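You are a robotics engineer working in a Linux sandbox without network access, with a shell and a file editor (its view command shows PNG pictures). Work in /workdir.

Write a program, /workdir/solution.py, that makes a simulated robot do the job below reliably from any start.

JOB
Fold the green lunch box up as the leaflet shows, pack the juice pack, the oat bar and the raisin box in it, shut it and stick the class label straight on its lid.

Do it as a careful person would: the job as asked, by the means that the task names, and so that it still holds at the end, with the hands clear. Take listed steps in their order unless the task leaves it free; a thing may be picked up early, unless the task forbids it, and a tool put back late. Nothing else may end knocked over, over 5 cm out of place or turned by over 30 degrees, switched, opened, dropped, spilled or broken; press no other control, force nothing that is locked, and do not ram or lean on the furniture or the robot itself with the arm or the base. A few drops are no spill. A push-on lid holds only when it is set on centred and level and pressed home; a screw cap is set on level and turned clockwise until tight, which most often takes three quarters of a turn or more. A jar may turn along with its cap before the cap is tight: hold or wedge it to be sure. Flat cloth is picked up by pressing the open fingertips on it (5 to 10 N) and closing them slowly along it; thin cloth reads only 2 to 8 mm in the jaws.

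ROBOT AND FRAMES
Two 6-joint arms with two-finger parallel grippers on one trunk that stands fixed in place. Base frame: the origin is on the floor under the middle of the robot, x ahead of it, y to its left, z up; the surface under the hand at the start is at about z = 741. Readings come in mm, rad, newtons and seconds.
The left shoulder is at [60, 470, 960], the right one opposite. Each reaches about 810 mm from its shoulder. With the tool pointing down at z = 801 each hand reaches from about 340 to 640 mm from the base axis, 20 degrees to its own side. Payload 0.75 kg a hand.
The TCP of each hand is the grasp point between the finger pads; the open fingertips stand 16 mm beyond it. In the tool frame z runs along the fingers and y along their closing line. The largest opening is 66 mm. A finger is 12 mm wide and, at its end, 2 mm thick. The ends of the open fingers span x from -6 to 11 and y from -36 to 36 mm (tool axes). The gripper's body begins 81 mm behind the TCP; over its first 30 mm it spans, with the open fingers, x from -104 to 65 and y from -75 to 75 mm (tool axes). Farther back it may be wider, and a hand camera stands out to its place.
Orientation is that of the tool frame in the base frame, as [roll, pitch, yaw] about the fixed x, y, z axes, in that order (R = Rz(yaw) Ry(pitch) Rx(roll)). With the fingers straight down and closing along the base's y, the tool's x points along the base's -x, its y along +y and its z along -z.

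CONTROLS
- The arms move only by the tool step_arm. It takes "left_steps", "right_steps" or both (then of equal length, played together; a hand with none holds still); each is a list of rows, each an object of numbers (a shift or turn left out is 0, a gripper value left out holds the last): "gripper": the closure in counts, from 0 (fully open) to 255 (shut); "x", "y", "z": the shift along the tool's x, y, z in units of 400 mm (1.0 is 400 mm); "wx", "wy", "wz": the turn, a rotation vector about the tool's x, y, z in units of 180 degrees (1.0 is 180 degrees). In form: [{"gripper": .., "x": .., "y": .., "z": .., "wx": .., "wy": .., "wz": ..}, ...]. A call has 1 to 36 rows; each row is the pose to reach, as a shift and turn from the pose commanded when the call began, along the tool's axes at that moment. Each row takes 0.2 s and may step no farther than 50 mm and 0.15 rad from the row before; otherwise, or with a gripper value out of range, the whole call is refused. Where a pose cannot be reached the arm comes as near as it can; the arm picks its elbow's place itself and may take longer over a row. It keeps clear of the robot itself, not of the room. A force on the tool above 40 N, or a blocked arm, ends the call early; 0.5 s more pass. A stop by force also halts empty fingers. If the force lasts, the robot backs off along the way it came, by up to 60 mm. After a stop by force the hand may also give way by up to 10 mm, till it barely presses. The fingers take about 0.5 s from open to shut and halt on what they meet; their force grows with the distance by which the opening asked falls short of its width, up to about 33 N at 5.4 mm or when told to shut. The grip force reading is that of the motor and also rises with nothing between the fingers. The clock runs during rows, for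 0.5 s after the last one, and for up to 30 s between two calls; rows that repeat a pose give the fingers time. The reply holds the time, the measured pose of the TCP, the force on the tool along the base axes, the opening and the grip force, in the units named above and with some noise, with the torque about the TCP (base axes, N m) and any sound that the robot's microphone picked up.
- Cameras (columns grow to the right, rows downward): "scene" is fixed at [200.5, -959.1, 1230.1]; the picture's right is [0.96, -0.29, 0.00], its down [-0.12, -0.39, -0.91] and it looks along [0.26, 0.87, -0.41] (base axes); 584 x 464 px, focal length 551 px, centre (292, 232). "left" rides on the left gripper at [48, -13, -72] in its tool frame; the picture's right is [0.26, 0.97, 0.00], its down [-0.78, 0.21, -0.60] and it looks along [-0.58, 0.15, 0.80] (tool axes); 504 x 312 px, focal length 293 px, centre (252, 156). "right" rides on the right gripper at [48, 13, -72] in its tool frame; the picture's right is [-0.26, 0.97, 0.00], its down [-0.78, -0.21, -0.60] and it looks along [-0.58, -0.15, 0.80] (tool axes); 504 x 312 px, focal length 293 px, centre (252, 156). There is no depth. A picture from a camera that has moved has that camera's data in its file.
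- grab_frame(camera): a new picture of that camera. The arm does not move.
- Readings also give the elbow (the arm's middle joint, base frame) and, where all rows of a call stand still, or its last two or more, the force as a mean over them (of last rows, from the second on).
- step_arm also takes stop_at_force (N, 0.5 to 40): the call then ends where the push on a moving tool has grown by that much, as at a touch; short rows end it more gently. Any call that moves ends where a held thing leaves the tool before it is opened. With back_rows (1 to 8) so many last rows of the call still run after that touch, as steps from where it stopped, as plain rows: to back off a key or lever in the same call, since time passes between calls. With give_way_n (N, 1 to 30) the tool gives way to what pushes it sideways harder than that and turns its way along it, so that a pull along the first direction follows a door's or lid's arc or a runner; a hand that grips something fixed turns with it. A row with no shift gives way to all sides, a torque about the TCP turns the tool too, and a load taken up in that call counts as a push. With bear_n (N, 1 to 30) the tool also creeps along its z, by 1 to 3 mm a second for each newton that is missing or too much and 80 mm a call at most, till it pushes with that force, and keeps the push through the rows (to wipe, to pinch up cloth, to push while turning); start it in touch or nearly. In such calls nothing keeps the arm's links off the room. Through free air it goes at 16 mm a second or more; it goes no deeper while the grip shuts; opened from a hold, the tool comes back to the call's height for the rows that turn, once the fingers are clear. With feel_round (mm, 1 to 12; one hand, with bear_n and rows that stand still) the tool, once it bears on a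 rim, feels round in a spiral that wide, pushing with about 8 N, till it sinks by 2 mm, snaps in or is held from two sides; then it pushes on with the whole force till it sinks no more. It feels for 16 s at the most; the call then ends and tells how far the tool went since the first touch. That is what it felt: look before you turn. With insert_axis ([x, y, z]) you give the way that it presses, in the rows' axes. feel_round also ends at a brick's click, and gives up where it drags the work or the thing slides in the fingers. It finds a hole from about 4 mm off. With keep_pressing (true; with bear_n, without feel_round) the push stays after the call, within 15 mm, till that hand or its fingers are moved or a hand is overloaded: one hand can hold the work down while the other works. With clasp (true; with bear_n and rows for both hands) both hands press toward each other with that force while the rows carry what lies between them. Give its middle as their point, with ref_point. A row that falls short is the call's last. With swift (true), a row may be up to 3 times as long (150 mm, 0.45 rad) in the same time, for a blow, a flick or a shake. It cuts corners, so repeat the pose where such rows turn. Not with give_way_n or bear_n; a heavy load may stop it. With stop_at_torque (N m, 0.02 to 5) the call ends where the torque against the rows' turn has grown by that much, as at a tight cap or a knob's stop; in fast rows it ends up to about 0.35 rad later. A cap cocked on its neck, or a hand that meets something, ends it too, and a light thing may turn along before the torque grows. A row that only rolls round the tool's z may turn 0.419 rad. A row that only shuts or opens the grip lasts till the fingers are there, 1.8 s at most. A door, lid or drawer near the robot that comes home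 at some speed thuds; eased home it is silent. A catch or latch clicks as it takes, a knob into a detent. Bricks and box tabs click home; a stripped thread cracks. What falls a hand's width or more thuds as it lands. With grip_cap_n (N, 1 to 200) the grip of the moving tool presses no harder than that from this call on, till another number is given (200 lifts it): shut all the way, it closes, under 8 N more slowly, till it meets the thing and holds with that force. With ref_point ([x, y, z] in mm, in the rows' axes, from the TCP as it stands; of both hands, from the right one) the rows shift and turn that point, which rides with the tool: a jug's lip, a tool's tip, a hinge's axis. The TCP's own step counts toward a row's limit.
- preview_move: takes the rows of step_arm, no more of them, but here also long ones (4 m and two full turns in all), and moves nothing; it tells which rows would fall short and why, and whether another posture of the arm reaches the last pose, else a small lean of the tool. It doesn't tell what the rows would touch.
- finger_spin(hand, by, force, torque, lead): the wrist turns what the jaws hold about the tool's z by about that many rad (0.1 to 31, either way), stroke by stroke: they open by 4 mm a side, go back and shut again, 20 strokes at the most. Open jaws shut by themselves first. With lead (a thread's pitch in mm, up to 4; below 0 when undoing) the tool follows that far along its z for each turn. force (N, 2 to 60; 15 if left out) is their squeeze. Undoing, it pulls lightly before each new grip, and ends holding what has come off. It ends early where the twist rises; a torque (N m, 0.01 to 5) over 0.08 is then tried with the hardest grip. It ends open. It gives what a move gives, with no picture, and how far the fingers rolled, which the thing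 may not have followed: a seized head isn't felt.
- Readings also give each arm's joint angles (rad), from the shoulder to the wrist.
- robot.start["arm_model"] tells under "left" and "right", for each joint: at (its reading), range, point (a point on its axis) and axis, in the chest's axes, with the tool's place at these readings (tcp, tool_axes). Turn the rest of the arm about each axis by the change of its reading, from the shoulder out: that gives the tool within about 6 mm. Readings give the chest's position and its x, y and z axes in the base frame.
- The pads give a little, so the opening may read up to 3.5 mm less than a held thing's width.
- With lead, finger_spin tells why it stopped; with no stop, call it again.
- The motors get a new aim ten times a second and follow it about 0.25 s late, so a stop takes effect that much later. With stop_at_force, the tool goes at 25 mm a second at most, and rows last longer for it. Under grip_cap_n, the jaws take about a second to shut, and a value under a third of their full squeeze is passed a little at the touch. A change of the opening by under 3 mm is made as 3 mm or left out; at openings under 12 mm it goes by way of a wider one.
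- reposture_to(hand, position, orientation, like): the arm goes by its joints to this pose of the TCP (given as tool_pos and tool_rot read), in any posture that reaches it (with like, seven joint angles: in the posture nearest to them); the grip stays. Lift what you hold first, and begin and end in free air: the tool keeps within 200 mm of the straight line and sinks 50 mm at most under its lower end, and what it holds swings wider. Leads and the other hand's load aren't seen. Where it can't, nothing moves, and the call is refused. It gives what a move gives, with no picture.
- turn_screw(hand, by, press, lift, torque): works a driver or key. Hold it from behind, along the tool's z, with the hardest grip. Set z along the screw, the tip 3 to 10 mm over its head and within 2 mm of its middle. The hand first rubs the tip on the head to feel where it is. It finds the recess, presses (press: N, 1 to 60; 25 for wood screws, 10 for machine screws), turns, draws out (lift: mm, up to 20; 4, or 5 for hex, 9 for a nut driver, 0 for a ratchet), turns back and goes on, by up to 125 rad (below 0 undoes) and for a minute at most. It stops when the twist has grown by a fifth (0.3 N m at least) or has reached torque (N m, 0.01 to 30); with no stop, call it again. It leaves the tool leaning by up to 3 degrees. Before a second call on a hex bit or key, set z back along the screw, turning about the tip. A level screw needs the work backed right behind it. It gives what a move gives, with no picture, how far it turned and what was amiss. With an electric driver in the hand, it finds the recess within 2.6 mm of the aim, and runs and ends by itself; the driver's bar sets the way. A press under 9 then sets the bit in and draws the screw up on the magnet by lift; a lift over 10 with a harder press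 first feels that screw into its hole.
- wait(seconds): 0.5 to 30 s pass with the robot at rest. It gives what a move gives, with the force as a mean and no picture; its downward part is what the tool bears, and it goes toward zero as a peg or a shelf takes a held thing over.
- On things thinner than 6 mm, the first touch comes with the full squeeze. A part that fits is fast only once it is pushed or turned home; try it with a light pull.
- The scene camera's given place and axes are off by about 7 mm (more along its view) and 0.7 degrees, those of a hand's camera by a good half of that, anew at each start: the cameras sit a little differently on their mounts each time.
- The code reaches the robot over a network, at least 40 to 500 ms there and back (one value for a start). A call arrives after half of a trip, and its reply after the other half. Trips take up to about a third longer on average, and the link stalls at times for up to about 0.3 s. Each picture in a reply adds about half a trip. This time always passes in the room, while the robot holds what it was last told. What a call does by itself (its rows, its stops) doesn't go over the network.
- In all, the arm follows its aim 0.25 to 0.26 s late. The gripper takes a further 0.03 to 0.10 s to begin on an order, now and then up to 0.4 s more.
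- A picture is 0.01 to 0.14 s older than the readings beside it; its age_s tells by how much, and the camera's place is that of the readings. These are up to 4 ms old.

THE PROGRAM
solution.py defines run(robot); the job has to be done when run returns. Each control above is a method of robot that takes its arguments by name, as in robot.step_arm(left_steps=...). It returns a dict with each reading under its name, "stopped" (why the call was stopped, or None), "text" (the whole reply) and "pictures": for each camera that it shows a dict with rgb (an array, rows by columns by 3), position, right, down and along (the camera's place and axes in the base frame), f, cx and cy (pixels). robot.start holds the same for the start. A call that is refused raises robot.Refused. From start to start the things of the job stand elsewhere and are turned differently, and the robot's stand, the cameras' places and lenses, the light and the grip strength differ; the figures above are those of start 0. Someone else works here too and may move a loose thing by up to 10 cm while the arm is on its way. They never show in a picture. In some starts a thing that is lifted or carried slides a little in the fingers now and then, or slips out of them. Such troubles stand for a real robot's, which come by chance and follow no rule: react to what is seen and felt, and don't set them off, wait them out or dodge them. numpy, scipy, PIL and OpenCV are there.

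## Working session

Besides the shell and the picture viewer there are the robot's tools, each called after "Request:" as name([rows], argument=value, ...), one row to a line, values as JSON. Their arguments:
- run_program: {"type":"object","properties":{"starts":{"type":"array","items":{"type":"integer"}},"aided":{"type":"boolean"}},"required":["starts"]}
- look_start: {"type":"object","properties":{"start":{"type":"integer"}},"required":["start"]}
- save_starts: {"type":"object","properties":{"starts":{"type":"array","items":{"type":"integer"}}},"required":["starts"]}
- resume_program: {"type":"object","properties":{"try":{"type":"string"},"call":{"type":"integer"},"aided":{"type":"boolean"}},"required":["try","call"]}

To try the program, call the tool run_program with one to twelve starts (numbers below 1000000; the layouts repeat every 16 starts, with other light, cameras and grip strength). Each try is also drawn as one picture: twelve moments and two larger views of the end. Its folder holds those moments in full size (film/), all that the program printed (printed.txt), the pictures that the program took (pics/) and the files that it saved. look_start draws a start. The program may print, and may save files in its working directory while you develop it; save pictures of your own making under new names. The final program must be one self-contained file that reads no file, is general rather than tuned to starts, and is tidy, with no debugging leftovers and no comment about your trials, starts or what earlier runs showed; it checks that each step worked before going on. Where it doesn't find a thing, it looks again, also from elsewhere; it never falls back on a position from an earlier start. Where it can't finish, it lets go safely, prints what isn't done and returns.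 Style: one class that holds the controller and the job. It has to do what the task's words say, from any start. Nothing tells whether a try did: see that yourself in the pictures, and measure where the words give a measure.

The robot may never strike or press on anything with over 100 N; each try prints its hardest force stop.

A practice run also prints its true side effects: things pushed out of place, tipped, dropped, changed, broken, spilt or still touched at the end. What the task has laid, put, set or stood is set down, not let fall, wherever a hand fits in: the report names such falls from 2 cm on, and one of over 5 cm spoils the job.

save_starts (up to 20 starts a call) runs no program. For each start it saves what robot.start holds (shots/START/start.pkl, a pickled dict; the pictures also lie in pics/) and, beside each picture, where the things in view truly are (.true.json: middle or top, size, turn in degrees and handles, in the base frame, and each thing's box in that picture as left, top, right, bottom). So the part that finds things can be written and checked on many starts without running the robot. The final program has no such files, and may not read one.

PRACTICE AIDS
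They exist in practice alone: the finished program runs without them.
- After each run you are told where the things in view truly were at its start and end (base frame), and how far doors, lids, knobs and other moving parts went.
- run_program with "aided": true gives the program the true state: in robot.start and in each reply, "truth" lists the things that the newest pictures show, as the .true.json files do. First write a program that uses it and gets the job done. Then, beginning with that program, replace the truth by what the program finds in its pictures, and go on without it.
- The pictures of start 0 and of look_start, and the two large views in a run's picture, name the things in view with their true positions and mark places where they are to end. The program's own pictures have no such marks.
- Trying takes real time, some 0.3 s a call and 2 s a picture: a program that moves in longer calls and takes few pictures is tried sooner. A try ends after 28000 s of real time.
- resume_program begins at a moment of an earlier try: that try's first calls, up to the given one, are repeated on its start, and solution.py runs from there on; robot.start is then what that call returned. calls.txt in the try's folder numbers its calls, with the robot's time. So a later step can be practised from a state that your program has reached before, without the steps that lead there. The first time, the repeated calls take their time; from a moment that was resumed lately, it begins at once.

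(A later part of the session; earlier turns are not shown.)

Request:
run_program(starts=[1,2,4,5,7,11,13,15], aided=true)

```text
start 1: the program ran to its end; ended at 189 s after 120 calls; force stops 0; side effects: none; picture: runs/095_start1/film.png
truly, at the start (base frame, mm): green lunch box middle [406.0, 114.0, 748.0], turned 100.0 degrees; juice pack middle [401.0, -222.0, 762.0], turned -45.0 degrees; green lunch box inside top [402.0, 113.0, 750.0], turned 100.0 degrees; oat bar middle [571.0, -125.0, 755.0], turned -66.0 degrees; raisin box middle [315.0, -150.0, 756.0], turned -80.0 degrees; class label middle [277.0, 546.0, 822.0], turned -69.0 degrees; green lunch box right outer wall middle [385.0, 240.0, 748.0], turned to -0.0 degrees (shut 90.0, open 0.0); green lunch box right back ear middle [306.0, 217.0, 748.0], turned to 0.0 degrees (shut 90.0, open 0.0); green lunch box right wall top middle [379.0, 271.0, 748.0], turned to 0.0 degrees (shut 90.0, open 0.0); green lunch box right inner wall middle [374.0, 303.0, 748.0], turned to 0.0 degrees (shut 90.0, open 0.0); green lunch box right front ear middle [467.0, 244.0, 748.0], turned to -0.0 degrees (shut 90.0, open 0.0); green lunch box back wall middle [324.0, 100.0, 748.0], turned to -0.0 degrees (shut 90.0, open 0.0); green lunch box front wall middle [488.0, 128.0, 748.0], turned to 0.0 degrees (shut 90.0, open 0.0); green lunch box right lid wing middle [225.0, 193.0, 748.0], turned to 0.0 degrees (shut 90.0, open 0.0); green lunch box left lid wing middle [261.0, -20.0, 748.0], turned to 0.0 degrees (shut 90.0, open 0.0); green lunch box lid middle [244.0, 86.0, 748.0], turned to -0.0 degrees (shut 90.0, open 0.0)
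truly, at the end (base frame, mm): green lunch box middle [377.0, 112.0, 748.0], turned 104.0 degrees; juice pack middle [401.0, -222.0, 762.0], turned -45.0 degrees; green lunch box inside top [373.0, 112.0, 750.0], turned 104.0 degrees; oat bar middle [571.0, -125.0, 755.0], turned -66.0 degrees; raisin box middle [315.0, -150.0, 756.0], turned -80.0 degrees; class label middle [277.0, 546.0, 822.0], turned -69.0 degrees; green lunch box front wall middle [457.0, 132.0, 748.0], turned to 0.0 degrees (shut 90.0, open 0.0); green lunch box right front ear middle [428.0, 247.0, 748.0], turned to 0.0 degrees (shut 90.0, open 0.0); green lunch box right outer wall middle [347.0, 236.0, 748.0], turned to 0.1 degrees (shut 90.0, open 0.0); green lunch box right wall top middle [339.0, 268.0, 748.0], turned to -0.1 degrees (shut 90.0, open 0.0); green lunch box left front ear middle [484.0, 17.0, 748.0], turned to 0.1 degrees (shut 90.0, open 0.0); green lunch box back wall middle [296.0, 93.0, 748.0], turned to -0.0 degrees (shut 90.0, open 0.0); green lunch box right inner wall middle [331.0, 299.0, 748.0], turned to -0.0 degrees (shut 90.0, open 0.0); green lunch box right back ear middle [270.0, 208.0, 748.0], turned to 0.1 degrees (shut 90.0, open 0.0); green lunch box left outer wall middle [407.0, -11.0, 748.0], turned to 0.2 degrees (shut 90.0, open 0.0); green lunch box left wall top middle [415.0, -43.0, 748.0], turned to -0.0 degrees (shut 90.0, open 0.0)
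truly, parts that move: green lunch box right outer wall turns from 90 (shut) to 0 (open) degrees: -0 at the start, -0 to 0.1 on the way, 0.1 at the end; green lunch box right back ear turns from 90 (shut) to 0 (open) degrees: 0 at the start, 0 to 0.1 on the way, 0.1 at the end; green lunch box right wall top turns from 90 (shut) to 0 (open) degrees: 0 at the start, -0.1 to 0 on the way, -0.1 at the end; green lunch box right inner wall turns from 90 (shut) to 0 (open) degrees: 0 at the start, 0 to 0 on the way, -0 at the end; green lunch box right front ear turns from 90 (shut) to 0 (open) degrees: -0 at the start, -0 to -0 on the way, 0 at the end; green lunch box back wall turns from 90 (shut) to 0 (open) degrees: -0 at the start, -0 to 0.1 on the way, -0 at the end; green lunch box front wall turns from 90 (shut) to 0 (open) degrees: 0 at the start, 0 to 0.1 on the way, 0 at the end; green lunch box right lid wing turns from 90 (shut) to 0 (open) degrees: 0 at the start, 0 to 0 on the way, 0 at the end

start 2: the program ran to its end; ended at 1254 s after 622 calls; force stops 2, the hardest at 46 N; side effects: none; picture: runs/095_start2/film.png
truly, at the start (base frame, mm): green lunch box middle [318.0, 360.0, 744.0], turned -15.0 degrees; juice pack middle [600.0, 136.0, 758.0], turned 6.0 degrees; green lunch box inside top [319.0, 364.0, 746.0], turned -15.0 degrees; oat bar middle [619.0, 456.0, 751.0], turned -6.0 degrees; raisin box middle [730.0, 334.0, 752.0], turned 98.0 degrees; class label middle [176.0, 714.0, 818.0], turned -53.0 degrees; green lunch box back wall middle [340.0, 440.0, 744.0], turned to -0.0 degrees (shut 90.0, open 0.0); green lunch box lid middle [360.0, 519.0, 744.0], turned to -0.0 degrees (shut 90.0, open 0.0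); green lunch box left back ear middle [224.0, 469.0, 744.0], turned to 0.0 degrees (shut 90.0, open 0.0); green lunch box left lid wing middle [256.0, 547.0, 744.0], turned to 0.0 degrees (shut 90.0, open 0.0); green lunch box left outer wall middle [195.0, 392.0, 744.0], turned to -0.0 degrees (shut 90.0, open 0.0); green lunch box tuck flap middle [380.0, 594.0, 744.0], turned to -0.0 degrees (shut 90.0, open 0.0); green lunch box right back ear middle [454.0, 409.0, 744.0], turned to 0.0 degrees (shut 90.0, open 0.0); green lunch box right lid wing middle [465.0, 492.0, 744.0], turned to 0.0 degrees (shut 90.0, open 0.0); green lunch box left wall top middle [164.0, 400.0, 744.0], turned to 0.0 degrees (shut 90.0, open 0.0); green lunch box front wall middle [297.0, 280.0, 744.0], turned to 0.0 degrees (shut 90.0, open 0.0)
truly, at the end (base frame, mm): class label middle [377.0, 446.0, 802.0], turned -147.0 degrees; green lunch box lid middle [372.0, 435.0, 800.0], turned to 91.4 degrees (shut 90.0, open 0.0); green lunch box right wall top middle [453.0, 486.0, 802.0], turned to 84.5 degrees (shut 90.0, open 0.0); green lunch box tuck flap middle [400.0, 392.0, 772.0], turned to 88.1 degrees (shut 90.0, open 0.0); green lunch box front wall middle [402.0, 389.0, 773.0], turned to 89.3 degrees (shut 90.0, open 0.0); green lunch box right lid wing middle [446.0, 483.0, 779.0], turned to 89.0 degrees (shut 90.0, open 0.0); green lunch box left wall top middle [293.0, 383.0, 802.0], turned to 86.3 degrees (shut 90.0, open 0.0); green lunch box right inner wall middle [449.0, 484.0, 774.0], turned to 94.7 degrees (shut 90.0, open 0.0); green lunch box right outer wall middle [455.0, 488.0, 773.0], turned to 89.5 degrees (shut 90.0, open 0.0); green lunch box left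 lid wing middle [299.0, 388.0, 779.0], turned to 88.9 degrees (shut 90.0, open 0.0); green lunch box left inner wall middle [296.0, 385.0, 774.0], turned to 93.0 degrees (shut 90.0, open 0.0); green lunch box left outer wall middle [290.0, 381.0, 773.0], turned to 89.5 degrees (shut 90.0, open 0.0); label feeder middle [210.0, 740.0, 780.0], turned -53.0 degrees; leaflet middle [523.0, 798.0, 875.0], turned -30.0 degrees
truly, parts that move: green lunch box back wall turns from 90 (shut) to 0 (open) degrees: -0 at the start, -0.1 to 140.5 on the way, 91.1 at the end; green lunch box lid turns from 90 (shut) to 0 (open) degrees: -0 at the start, -1.8 to 91.5 on the way, 91.4 at the end; green lunch box left back ear turns from 90 (shut) to 0 (open) degrees: 0 at the start, -1.1 to 129.6 on the way, 89.4 at the end; green lunch box left lid wing turns from 90 (shut) to 0 (open) degrees: 0 at the start, 0 to 138.8 on the way, 88.9 at the end; green lunch box left outer wall turns from 90 (shut) to 0 (open) degrees: -0 at the start, -0 to 91.9 on the way, 89.5 at the end; green lunch box tuck flap turns from 90 (shut) to 0 (open) degrees: -0 at the start, -5.2 to 124.5 on the way, 88.1 at the end; green lunch box right back ear turns from 90 (shut) to 0 (open) degrees: 0 at the start, -6.4 to 129.1 on the way, 89.5 at the end; green lunch box right lid wing turns from 90 (shut) to 0 (open) degrees: 0 at the start, -25.8 to 139.3 on the way, 89 at the end

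start 4: the program ran to its end; ended at 713 s after 335 calls; force stops 0; side effects: none; picture: runs/095_start4/film.png
truly, at the start (base frame, mm): green lunch box middle [355.0, -97.0, 744.0], turned -100.0 degrees; juice pack middle [627.0, -315.0, 758.0], turned 110.0 degrees; green lunch box inside top [359.0, -98.0, 746.0], turned -100.0 degrees; oat bar middle [361.0, -508.0, 751.0], turned -81.0 degrees; raisin box middle [355.0, -367.0, 752.0], turned -63.0 degrees; class label middle [623.0, 246.0, 818.0], turned -86.0 degrees; green lunch box left outer wall middle [377.0, 29.0, 744.0], turned to -0.0 degrees (shut 90.0, open 0.0); green lunch box left wall top middle [382.0, 60.0, 744.0], turned to 0.0 degrees (shut 90.0, open 0.0); green lunch box left front ear middle [295.0, 33.0, 744.0], turned to -0.0 degrees (shut 90.0, open 0.0); green lunch box left inner wall middle [387.0, 92.0, 744.0], turned to 0.0 degrees (shut 90.0, open 0.0); green lunch box right inner wall middle [323.0, -286.0, 744.0], turned to 0.0 degrees (shut 90.0, open 0.0); green lunch box right wall top middle [329.0, -255.0, 744.0], turned to 0.0 degrees (shut 90.0, open 0.0); green lunch box left back ear middle [456.0, 6.0, 744.0], turned to 0.0 degrees (shut 90.0, open 0.0); green lunch box right outer wall middle [334.0, -223.0, 744.0], turned to -0.0 degrees (shut 90.0, open 0.0); green lunch box front wall middle [274.0, -83.0, 744.0], turned to -0.0 degrees (shut 90.0, open 0.0); green lunch box right back ear middle [416.0, -228.0, 744.0], turned to 0.0 degrees (shut 90.0, open 0.0)
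truly, at the end (base frame, mm): green lunch box middle [503.0, -277.0, 791.0], turned 125.0 degrees; juice pack middle [628.0, -317.0, 758.0], turned 112.0 degrees; green lunch box inside top [500.0, -279.0, 788.0], turned 125.0 degrees; oat bar middle [361.0, -508.0, 751.0], turned -81.0 degrees; class label middle [623.0, 246.0, 818.0], turned -86.0 degrees; green lunch box right front ear middle [436.0, -197.0, 839.0], turned to 67.8 degrees (shut 90.0, open 0.0); green lunch box front wall middle [506.0, -275.0, 857.0], turned to 79.4 degrees (shut 90.0, open 0.0); green lunch box right outer wall middle [424.0, -179.0, 796.0], turned to 21.2 degrees (shut 90.0, open 0.0); green lunch box right wall top middle [398.0, -160.0, 802.0], turned to 1.0 degrees (shut 90.0, open 0.0); green lunch box right back ear middle [404.0, -223.0, 771.0], turned to 75.6 degrees (shut 90.0, open 0.0); green lunch box right inner wall middle [372.0, -143.0, 808.0], turned to 1.1 degrees (shut 90.0, open 0.0); green lunch box left front ear middle [550.0, -363.0, 838.0], turned to 83.5 degrees (shut 90.0, open 0.0); green lunch box back wall middle [457.0, -309.0, 749.0], turned to 70.1 degrees (shut 90.0, open 0.0); green lunch box right lid wing middle [329.0, -266.0, 760.0], turned to -4.9 degrees (shut 90.0, open 0.0); green lunch box lid middle [391.0, -355.0, 762.0], turned to -0.8 degrees (shut 90.0, open 0.0); green lunch box left outer wall middle [555.0, -385.0, 801.0], turned to 46.4 degrees (shut 90.0, open 0.0)
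truly, parts that move: green lunch box left outer wall turns from 90 (shut) to 0 (open) degrees: -0 at the start, -0 to 91.4 on the way, 46.4 at the end; green lunch box left wall top turns from 90 (shut) to 0 (open) degrees: 0 at the start, 0 to 1.2 on the way, 0.7 at the end; green lunch box left front ear turns from 90 (shut) to 0 (open) degrees: -0 at the start, -13.1 to 141 on the way, 83.5 at the end; green lunch box left inner wall turns from 90 (shut) to 0 (open) degrees: 0 at the start, -0.2 to 0.6 on the way, 0.5 at the end; green lunch box right inner wall turns from 90 (shut) to 0 (open) degrees: 0 at the start, 0 to 1.1 on the way, 1.1 at the end; green lunch box right wall top turns from 90 (shut) to 0 (open) degrees: 0 at the start, 0 to 4.2 on the way, 1 at the end; green lunch box left back ear turns from 90 (shut) to 0 (open) degrees: 0 at the start, -1.1 to 129.2 on the way, 75.6 at the end; green lunch box right outer wall turns from 90 (shut) to 0 (open) degrees: -0 at the start, -5.8 to 51.4 on the way, 21.2 at the end

start 5: the program ran to its end; ended at 172 s after 102 calls; force stops 1, the hardest at 41 N; side effects: none; picture: runs/095_start5/film.png
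truly, at the start (base frame, mm): green lunch box middle [324.0, 430.0, 745.0], turned -39.0 degrees; juice pack middle [641.0, 294.0, 759.0], turned 80.0 degrees; green lunch box inside top [326.0, 434.0, 747.0], turned -39.0 degrees; oat bar middle [676.0, 435.0, 752.0], turned -83.0 degrees; raisin box middle [539.0, 672.0, 753.0], turned -116.0 degrees; class label middle [126.0, 790.0, 819.0], turned -24.0 degrees; green lunch box back wall middle [376.0, 495.0, 745.0], turned to -0.0 degrees (shut 90.0, open 0.0); green lunch box front wall middle [271.0, 367.0, 745.0], turned to 0.0 degrees (shut 90.0, open 0.0); green lunch box right outer wall middle [422.0, 349.0, 745.0], turned to -0.0 degrees (shut 90.0, open 0.0); green lunch box right back ear middle [467.0, 418.0, 745.0], turned to 0.0 degrees (shut 90.0, open 0.0); green lunch box right wall top middle [447.0, 329.0, 745.0], turned to 0.0 degrees (shut 90.0, open 0.0); green lunch box lid middle [428.0, 557.0, 745.0], turned to -0.0 degrees (shut 90.0, open 0.0); green lunch box right front ear middle [363.0, 292.0, 745.0], turned to -0.0 degrees (shut 90.0, open 0.0); green lunch box left outer wall middle [225.0, 511.0, 745.0], turned to -0.0 degrees (shut 90.0, open 0.0); green lunch box left back ear middle [284.0, 569.0, 745.0], turned to 0.0 degrees (shut 90.0, open 0.0); green lunch box right lid wing middle [512.0, 489.0, 745.0], turned to 0.0 degrees (shut 90.0, open 0.0)
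truly, at the end (base frame, mm): green lunch box middle [344.0, 458.0, 745.0], turned -39.0 degrees; juice pack middle [641.0, 294.0, 759.0], turned 80.0 degrees; green lunch box inside top [347.0, 461.0, 747.0], turned -39.0 degrees; oat bar middle [676.0, 435.0, 752.0], turned -83.0 degrees; raisin box middle [541.0, 675.0, 753.0], turned -122.0 degrees; class label middle [126.0, 790.0, 819.0], turned -24.0 degrees; green lunch box front wall middle [292.0, 393.0, 745.0], turned to 0.2 degrees (shut 90.0, open 0.0); green lunch box right front ear middle [385.0, 319.0, 746.0], turned to 0.3 degrees (shut 90.0, open 0.0); green lunch box right outer wall middle [443.0, 377.0, 746.0], turned to 0.6 degrees (shut 90.0, open 0.0); green lunch box right wall top middle [468.0, 357.0, 746.0], turned to -0.1 degrees (shut 90.0, open 0.0); green lunch box left front ear middle [201.0, 469.0, 746.0], turned to 0.8 degrees (shut 90.0, open 0.0); green lunch box back wall middle [397.0, 522.0, 745.0], turned to -0.2 degrees (shut 90.0, open 0.0); green lunch box right inner wall middle [493.0, 336.0, 746.0], turned to -0.1 degrees (shut 90.0, open 0.0); green lunch box right back ear middle [488.0, 446.0, 746.0], turned to 0.1 degrees (shut 90.0, open 0.0); green lunch box left outer wall middle [245.0, 538.0, 746.0], turned to 0.4 degrees (shut 90.0, open 0.0); green lunch box left wall top middle [220.0, 558.0, 746.0], turned to -0.1 degrees (shut 90.0, open 0.0)
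truly, parts that move: green lunch box back wall turns from 90 (shut) to 0 (open) degrees: -0 at the start, -0.2 to -0 on the way, -0.2 at the end; green lunch box front wall turns from 90 (shut) to 0 (open) degrees: 0 at the start, 0 to 0.5 on the way, 0.2 at the end; green lunch box right outer wall turns from 90 (shut) to 0 (open) degrees: -0 at the start, -0 to 0.7 on the way, 0.6 at the end; green lunch box right back ear turns from 90 (shut) to 0 (open) degrees: 0 at the start, 0 to 0.1 on the way, 0.1 at the end; green lunch box right wall top turns from 90 (shut) to 0 (open) degrees: 0 at the start, -0.1 to 0 on the way, -0.1 at the end; green lunch box lid turns from 90 (shut) to 0 (open) degrees: -0 at the start, -0 to -0 on the way, -0 at the end; green lunch box right front ear turns from 90 (shut) to 0 (open) degrees: -0 at the start, -0 to 0.3 on the way, 0.3 at the end; green lunch box left outer wall turns from 90 (shut) to 0 (open) degrees: -0 at the start, -0 to 0.5 on the way, 0.4 at the end

start 7: the program ran to its end; ended at 11 s after 8 calls; force stops 0; side effects: none; picture: runs/095_start7/film.png
truly, at the start (base frame, mm): green lunch box middle [347.0, 133.0, 740.0], turned 156.0 degrees; juice pack middle [551.0, -362.0, 753.0], turned -81.0 degrees; green lunch box inside top [345.0, 129.0, 741.0], turned 156.0 degrees; oat bar middle [403.0, -161.0, 747.0], turned -156.0 degrees; raisin box middle [657.0, -235.0, 747.0], turned -66.0 degrees; class label middle [281.0, 350.0, 814.0], turned -56.0 degrees; green lunch box front wall middle [380.0, 209.0, 740.0], turned to 0.0 degrees (shut 90.0, open 0.0); green lunch box left front ear middle [488.0, 160.0, 740.0], turned to -0.0 degrees (shut 90.0, open 0.0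); green lunch box right front ear middle [271.0, 255.0, 740.0], turned to -0.0 degrees (shut 90.0, open 0.0); green lunch box left outer wall middle [463.0, 82.0, 740.0], turned to -0.0 degrees (shut 90.0, open 0.0); green lunch box back wall middle [313.0, 57.0, 740.0], turned to -0.0 degrees (shut 90.0, open 0.0); green lunch box right outer wall middle [230.0, 184.0, 740.0], turned to -0.0 degrees (shut 90.0, open 0.0); label feeder middle [316.0, 374.0, 776.0], turned -56.0 degrees; green lunch box left wall top middle [493.0, 69.0, 740.0], turned to 0.0 degrees (shut 90.0, open 0.0); green lunch box right wall top middle [200.0, 197.0, 740.0], turned to 0.0 degrees (shut 90.0, open 0.0); green lunch box left back ear middle [423.0, 11.0, 740.0], turned to 0.0 degrees (shut 90.0, open 0.0)
truly, at the end (base frame, mm): green lunch box middle [347.0, 133.0, 740.0], turned 156.0 degrees; juice pack middle [551.0, -362.0, 753.0], turned -81.0 degrees; green lunch box inside top [345.0, 129.0, 741.0], turned 156.0 degrees; oat bar middle [403.0, -161.0, 747.0], turned -156.0 degrees; raisin box middle [657.0, -235.0, 747.0], turned -66.0 degrees; class label middle [281.0, 350.0, 814.0], turned -56.0 degrees; label feeder middle [316.0, 374.0, 776.0], turned -56.0 degrees; green lunch box right front ear middle [271.0, 255.0, 740.0], turned to -0.0 degrees (shut 90.0, open 0.0); green lunch box right inner wall middle [171.0, 210.0, 740.0], turned to 0.0 degrees (shut 90.0, open 0.0); green lunch box front wall middle [380.0, 209.0, 740.0], turned to 0.0 degrees (shut 90.0, open 0.0); green lunch box right wall top middle [200.0, 197.0, 740.0], turned to 0.0 degrees (shut 90.0, open 0.0); green lunch box right outer wall middle [230.0, 184.0, 740.0], turned to -0.0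 degrees (shut 90.0, open 0.0)
truly, parts that move: green lunch box front wall turns from 90 (shut) to 0 (open) degrees: 0 at the start, 0 to 0 on the way, 0 at the end; green lunch box left front ear turns from 90 (shut) to 0 (open) degrees: -0 at the start, -0 to -0 on the way, -0 at the end; green lunch box right front ear turns from 90 (shut) to 0 (open) degrees: -0 at the start, -0 to -0 on the way, -0 at the end; green lunch box left outer wall turns from 90 (shut) to 0 (open) degrees: -0 at the start, -0 to -0 on the way, -0 at the end; green lunch box back wall turns from 90 (shut) to 0 (open) degrees: -0 at the start, -0 to -0 on the way, -0 at the end; green lunch box right outer wall turns from 90 (shut) to 0 (open) degrees: -0 at the start, -0 to -0 on the way, -0 at the end; green lunch box left wall top turns from 90 (shut) to 0 (open) degrees: 0 at the start, 0 to 0 on the way, 0 at the end; green lunch box right wall top turns from 90 (shut) to 0 (open) degrees: 0 at the start, 0 to 0 on the way, 0 at the end

start 11: the program ran to its end; ended at 195 s after 93 calls; force stops 0; side effects: none; picture: runs/095_start11/film.png
truly, at the start (base frame, mm): green lunch box middle [377.0, -28.0, 735.0], turned -81.0 degrees; juice pack middle [428.0, -304.0, 749.0], turned -70.0 degrees; green lunch box inside top [381.0, -27.0, 737.0], turned -81.0 degrees; oat bar middle [562.0, -238.0, 742.0], turned -161.0 degrees; raisin box middle [548.0, -399.0, 743.0], turned 58.0 degrees; class label middle [521.0, 297.0, 809.0], turned -50.0 degrees; green lunch box left outer wall middle [357.0, 98.0, 735.0], turned to -0.0 degrees (shut 90.0, open 0.0); green lunch box left wall top middle [352.0, 130.0, 735.0], turned to 0.0 degrees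 (shut 90.0, open 0.0); green lunch box left inner wall middle [347.0, 161.0, 735.0], turned to 0.0 degrees (shut 90.0, open 0.0); green lunch box left front ear middle [278.0, 77.0, 735.0], turned to -0.0 degrees (shut 90.0, open 0.0); green lunch box right inner wall middle [406.0, -217.0, 735.0], turned to 0.0 degrees (shut 90.0, open 0.0); green lunch box left back ear middle [439.0, 102.0, 735.0], turned to 0.0 degrees (shut 90.0, open 0.0); green lunch box right wall top middle [401.0, -186.0, 735.0], turned to 0.0 degrees (shut 90.0, open 0.0); green lunch box front wall middle [295.0, -41.0, 735.0], turned to 0.0 degrees (shut 90.0, open 0.0); green lunch box right outer wall middle [396.0, -154.0, 735.0], turned to -0.0 degrees (shut 90.0, open 0.0); green lunch box right front ear middle [314.0, -158.0, 735.0], turned to -0.0 degrees (shut 90.0, open 0.0)
truly, at the end (base frame, mm): green lunch box middle [377.0, -28.0, 735.0], turned -81.0 degrees; juice pack middle [428.0, -304.0, 749.0], turned -70.0 degrees; green lunch box inside top [381.0, -27.0, 737.0], turned -81.0 degrees; oat bar middle [562.0, -238.0, 742.0], turned -161.0 degrees; raisin box middle [633.0, -374.0, 743.0], turned 60.0 degrees; class label middle [521.0, 297.0, 809.0], turned -50.0 degrees; green lunch box right inner wall middle [406.0, -217.0, 735.0], turned to 0.0 degrees (shut 90.0, open 0.0); green lunch box right wall top middle [401.0, -186.0, 735.0], turned to 0.0 degrees (shut 90.0, open 0.0); green lunch box right back ear middle [476.0, -132.0, 735.0], turned to 0.0 degrees (shut 90.0, open 0.0); green lunch box right outer wall middle [396.0, -154.0, 735.0], turned to -0.0 degrees (shut 90.0, open 0.0); green lunch box right lid wing middle [557.0, -109.0, 735.0],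 turned to 0.0 degrees (shut 90.0, open 0.0); green lunch box right front ear middle [314.0, -158.0, 735.0], turned to -0.0 degrees (shut 90.0, open 0.0); green lunch box back wall middle [459.0, -15.0, 735.0], turned to -0.0 degrees (shut 90.0, open 0.0); green lunch box lid middle [539.0, -2.0, 735.0], turned to -0.0 degrees (shut 90.0, open 0.0); label feeder middle [554.0, 324.0, 771.0], turned -50.0 degrees; green lunch box tuck flap middle [616.0, 10.0, 735.0], turned to -0.0 degrees (shut 90.0, open 0.0)
truly, parts that move: green lunch box left outer wall turns from 90 (shut) to 0 (open) degrees: -0 at the start, -0 to -0 on the way, -0 at the end; green lunch box left wall top turns from 90 (shut) to 0 (open) degrees: 0 at the start, 0 to 0 on the way, 0 at the end; green lunch box left inner wall turns from 90 (shut) to 0 (open) degrees: 0 at the start, 0 to 0 on the way, 0 at the end; green lunch box left front ear turns from 90 (shut) to 0 (open) degrees: -0 at the start, -0 to -0 on the way, -0 at the end; green lunch box right inner wall turns from 90 (shut) to 0 (open) degrees: 0 at the start, 0 to 0 on the way, 0 at the end; green lunch box left back ear turns from 90 (shut) to 0 (open) degrees: 0 at the start, 0 to 0 on the way, 0 at the end; green lunch box right wall top turns from 90 (shut) to 0 (open) degrees: 0 at the start, 0 to 0 on the way, 0 at the end; green lunch box front wall turns from 90 (shut) to 0 (open) degrees: 0 at the start, 0 to 0 on the way, 0 at the end

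start 13: the program ran to its end; ended at 157 s after 67 calls; force stops 1, the hardest at 51 N; side effects: none; picture: runs/095_start13/film.png
truly, at the start (base frame, mm): green lunch box middle [417.0, -10.0, 735.0], turned 72.0 degrees; juice pack middle [352.0, -359.0, 749.0], turned -95.0 degrees; green lunch box inside top [413.0, -9.0, 737.0], turned 72.0 degrees; oat bar middle [495.0, -327.0, 742.0], turned 31.0 degrees; raisin box middle [261.0, -193.0, 743.0], turned 53.0 degrees; class label middle [493.0, 400.0, 809.0], turned -64.0 degrees; green lunch box back wall middle [337.0, 15.0, 735.0], turned to -0.0 degrees (shut 90.0, open 0.0); green lunch box right back ear middle [375.0, 127.0, 735.0], turned to 0.0 degrees (shut 90.0, open 0.0); green lunch box right lid wing middle [292.0, 143.0, 735.0], turned to 0.0 degrees (shut 90.0, open 0.0); green lunch box lid middle [260.0, 40.0, 735.0], turned to -0.0 degrees (shut 90.0, open 0.0); green lunch box right outer wall middle [455.0, 111.0, 735.0], turned to -0.0 degrees (shut 90.0, open 0.0); green lunch box right wall top middle [465.0, 142.0, 735.0], turned to 0.0 degrees (shut 90.0, open 0.0); green lunch box tuck flap middle [186.0, 63.0, 735.0], turned to -0.0 degrees (shut 90.0, open 0.0); green lunch box right inner wall middle [475.0, 172.0, 735.0], turned to 0.0 degrees (shut 90.0, open 0.0); green lunch box left back ear middle [303.0, -99.0, 735.0], turned to 0.0 degrees (shut 90.0, open 0.0); green lunch box left lid wing middle [227.0, -63.0, 735.0], turned to 0.0 degrees (shut 90.0, open 0.0)
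truly, at the end (base frame, mm): green lunch box middle [417.0, -10.0, 735.0], turned 72.0 degrees; juice pack middle [352.0, -359.0, 749.0], turned -95.0 degrees; green lunch box inside top [413.0, -9.0, 737.0], turned 72.0 degrees; oat bar middle [495.0, -327.0, 742.0], turned 31.0 degrees; raisin box middle [261.0, -193.0, 743.0], turned 53.0 degrees; class label middle [493.0, 400.0, 809.0], turned -64.0 degrees; label feeder middle [532.0, 419.0, 771.0], turned -64.0 degrees; green lunch box left inner wall middle [359.0, -193.0, 735.0], turned to 0.0 degrees (shut 90.0, open 0.0); green lunch box right lid wing middle [292.0, 143.0, 735.0], turned to 0.0 degrees (shut 90.0, open 0.0)
truly, parts that move: green lunch box back wall turns from 90 (shut) to 0 (open) degrees: -0 at the start, -0 to -0 on the way, -0 at the end; green lunch box right back ear turns from 90 (shut) to 0 (open) degrees: 0 at the start, 0 to 0 on the way, 0 at the end; green lunch box right lid wing turns from 90 (shut) to 0 (open) degrees: 0 at the start, 0 to 0 on the way, 0 at the end; green lunch box lid turns from 90 (shut) to 0 (open) degrees: -0 at the start, -0 to -0 on the way, -0 at the end; green lunch box right outer wall turns from 90 (shut) to 0 (open) degrees: -0 at the start, -0 to -0 on the way, -0 at the end; green lunch box right wall top turns from 90 (shut) to 0 (open) degrees: 0 at the start, 0 to 0 on the way, 0 at the end; green lunch box tuck flap turns from 90 (shut) to 0 (open) degrees: -0 at the start, -0 to -0 on the way, -0 at the end; green lunch box right inner wall turns from 90 (shut) to 0 (open) degrees: 0 at the start, 0 to 0 on the way, 0 at the end

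start 15: the program ran to its end; ended at 171 s after 76 calls; force stops 1, the hardest at 54 N; side effects: none; picture: runs/095_start15/film.png
truly, at the start (base frame, mm): green lunch box middle [372.0, -6.0, 747.0], turned 27.0 degrees; juice pack middle [510.0, -333.0, 761.0], turned -176.0 degrees; green lunch box inside top [371.0, -3.0, 749.0], turned 27.0 degrees; oat bar middle [397.0, -297.0, 754.0], turned 36.0 degrees; raisin box middle [298.0, -324.0, 755.0], turned 137.0 degrees; class label middle [296.0, 337.0, 821.0], turned -73.0 degrees; green lunch box left front ear middle [303.0, -133.0, 747.0], turned to -0.0 degrees (shut 90.0, open 0.0); green lunch box front wall middle [410.0, -80.0, 747.0], turned to 0.0 degrees (shut 90.0, open 0.0); green lunch box back wall middle [335.0, 68.0, 747.0], turned to -0.0 degrees (shut 90.0, open 0.0); green lunch box left outer wall middle [259.0, -64.0, 747.0], turned to -0.0 degrees (shut 90.0, open 0.0); green lunch box lid middle [298.0, 141.0, 747.0], turned to -0.0 degrees (shut 90.0, open 0.0); green lunch box left back ear middle [230.0, 13.0, 747.0], turned to 0.0 degrees (shut 90.0, open 0.0); green lunch box left wall top middle [230.0, -78.0, 747.0], turned to 0.0 degrees (shut 90.0, open 0.0); green lunch box left lid wing middle [202.0, 92.0, 747.0], turned to 0.0 degrees (shut 90.0, open 0.0); green lunch box left inner wall middle [201.0, -92.0, 747.0], turned to 0.0 degrees (shut 90.0, open 0.0); green lunch box tuck flap middle [264.0, 210.0, 747.0], turned to -0.0 degrees (shut 90.0, open 0.0)
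truly, at the end (base frame, mm): green lunch box middle [372.0, -6.0, 747.0], turned 27.0 degrees; juice pack middle [510.0, -333.0, 761.0], turned -176.0 degrees; oat bar middle [397.0, -297.0, 754.0], turned 36.0 degrees; class label middle [296.0, 337.0, 821.0], turned -73.0 degrees; label feeder middle [337.0, 350.0, 783.0], turned -73.0 degrees; green lunch box tuck flap middle [264.0, 210.0, 747.0], turned to -0.0 degrees (shut 90.0, open 0.0); green lunch box left front ear middle [303.0, -133.0, 747.0], turned to -0.0 degrees (shut 90.0, open 0.0); green lunch box right lid wing middle [395.0, 190.0, 747.0], turned to 0.0 degrees (shut 90.0, open 0.0); green lunch box lid middle [298.0, 141.0, 747.0], turned to -0.0 degrees (shut 90.0, open 0.0)
truly, parts that move: green lunch box left front ear turns from 90 (shut) to 0 (open) degrees: -0 at the start, -0 to -0 on the way, -0 at the end; green lunch box front wall turns from 90 (shut) to 0 (open) degrees: 0 at the start, 0 to 0 on the way, 0 at the end; green lunch box back wall turns from 90 (shut) to 0 (open) degrees: -0 at the start, -0 to -0 on the way, -0 at the end; green lunch box left outer wall turns from 90 (shut) to 0 (open) degrees: -0 at the start, -0 to -0 on the way, -0 at the end; green lunch box lid turns from 90 (shut) to 0 (open) degrees: -0 at the start, -0 to -0 on the way, -0 at the end; green lunch box left back ear turns from 90 (shut) to 0 (open) degrees: 0 at the start, 0 to 0 on the way, 0 at the end; green lunch box left wall top turns from 90 (shut) to 0 (open) degrees: 0 at the start, 0 to 0 on the way, 0 at the end; green lunch box left lid wing turns from 90 (shut) to 0 (open) degrees: 0 at the start, 0 to 0 on the way, 0 at the end
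```

```bash
cd /workdir; cat /tmp/mall.txt; for d in runs/095_*; do echo "# $d $(grep -c ^DO $d/out.txt)"; grep ^DO $d/out.txt | tail -1; tail -2 $d/out.txt | cut -c1-200; done
```

```text
0:35/6/0 1:37/8/0 2:34/3/1 3:46/8/3 4:36/8/0 5:31/4/0 6:46/8/3 7:47/8/3 8:34/5/0 9:48/8/3 10:31/4/0 11:41/5/3Setback('there is no room to stick the label on') 12:35/6/0 13:39/4/3Setback('there is no room to stick the label on') 14:43/7/3Setback('there is no room to stick the label on') 15:41/4/3Setback('there is no room to stick the label on') 18:45/7/3 34:44/7/3 21:32/5/0 22:33/5/0 23:35/7/0 40:43/8/2 26:48/9/3 42:38/10/0 27:42/8/3Setback('there is no room to stick the label on') 44:42/6/3Setback('there is no room to stick the label on') 45:41/4/3Setback('there is no room to stick the label on') 30:39/10/0 46:44/6/3 31:49/10/3 
# runs/095_start1 5
DO 108 t174 lift front l 50 -40 0 -1 @383 116 103 r479/151
test:2030 run:1889 Setback('folding the box lift the front')
== MARK end 120 t 188.3 cpu 12
# runs/095_start11 5
DO 87 t184 take raisin box r 0 0 0 @376 -27 -81 r544/-136
test:2030 run:1882 make_room:1702 set_aside:1669 carry:1633 perform:1981 perform:909 act:1975 act:1590 Setback('the fingers missed the raisin box')
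== MARK end 93 t 194.7 cpu 10
# runs/095_start13 1
DO 63 t153 feel table r 0 0 @416 -11 72 r581/20
test:2030 run:1882 make_room:1700 <genexpr>:1700 feel_table:1688 perform:1981 perform:909 act:1975 act:1680 move:1956 move:361 drive:336 Setback('stopped in row 5 (right hand): the force on the tool p
== MARK end 67 t 157.0 cpu 9
# runs/095_start15 4
DO 73 t167 feel table r 0 0 @370 -6 27 r558/-29
test:2030 run:1882 make_room:1700 <genexpr>:1700 feel_table:1688 perform:1981 perform:909 act:1975 act:1680 move:1956 move:361 drive:336 Setback('stopped in row 5 (right hand): the force on the tool p
== MARK end 76 t 170.8 cpu 9
# runs/095_start2 36
DO 605 t1232 press label down l 0 0 @379 432 32 r321/39
  items jui [54.  5. 20.] -7 t0; rai [-59.  11.  14.] -3 t0; oat [-5.  1. 13.] 0 t0; cla [ 9.  9. 61.] 0 t3;
== MARK end 622 t 1253.6 cpu 64
# runs/095_start4 19
DO 284 t626 fold right outer r 53 0 -1 @454 -301 124 r429/101
test:2030 run:1897 recover:1563 review:867 Setback('the box cannot be made out')
== MARK end 335 t 712.7 cpu 67
# runs/095_start5 5
DO 89 t155 lift front l 50 -40 0 1 @339 447 -39 r279/-35
test:2030 run:1889 Setback('folding the box lift the front')
== MARK end 102 t 170.1 cpu 11
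# runs/095_start7 0
test:2030 run:1880 survey:1216 Setback('the blank is not to be seen')
== MARK end 8 t 9.1 cpu 5
```

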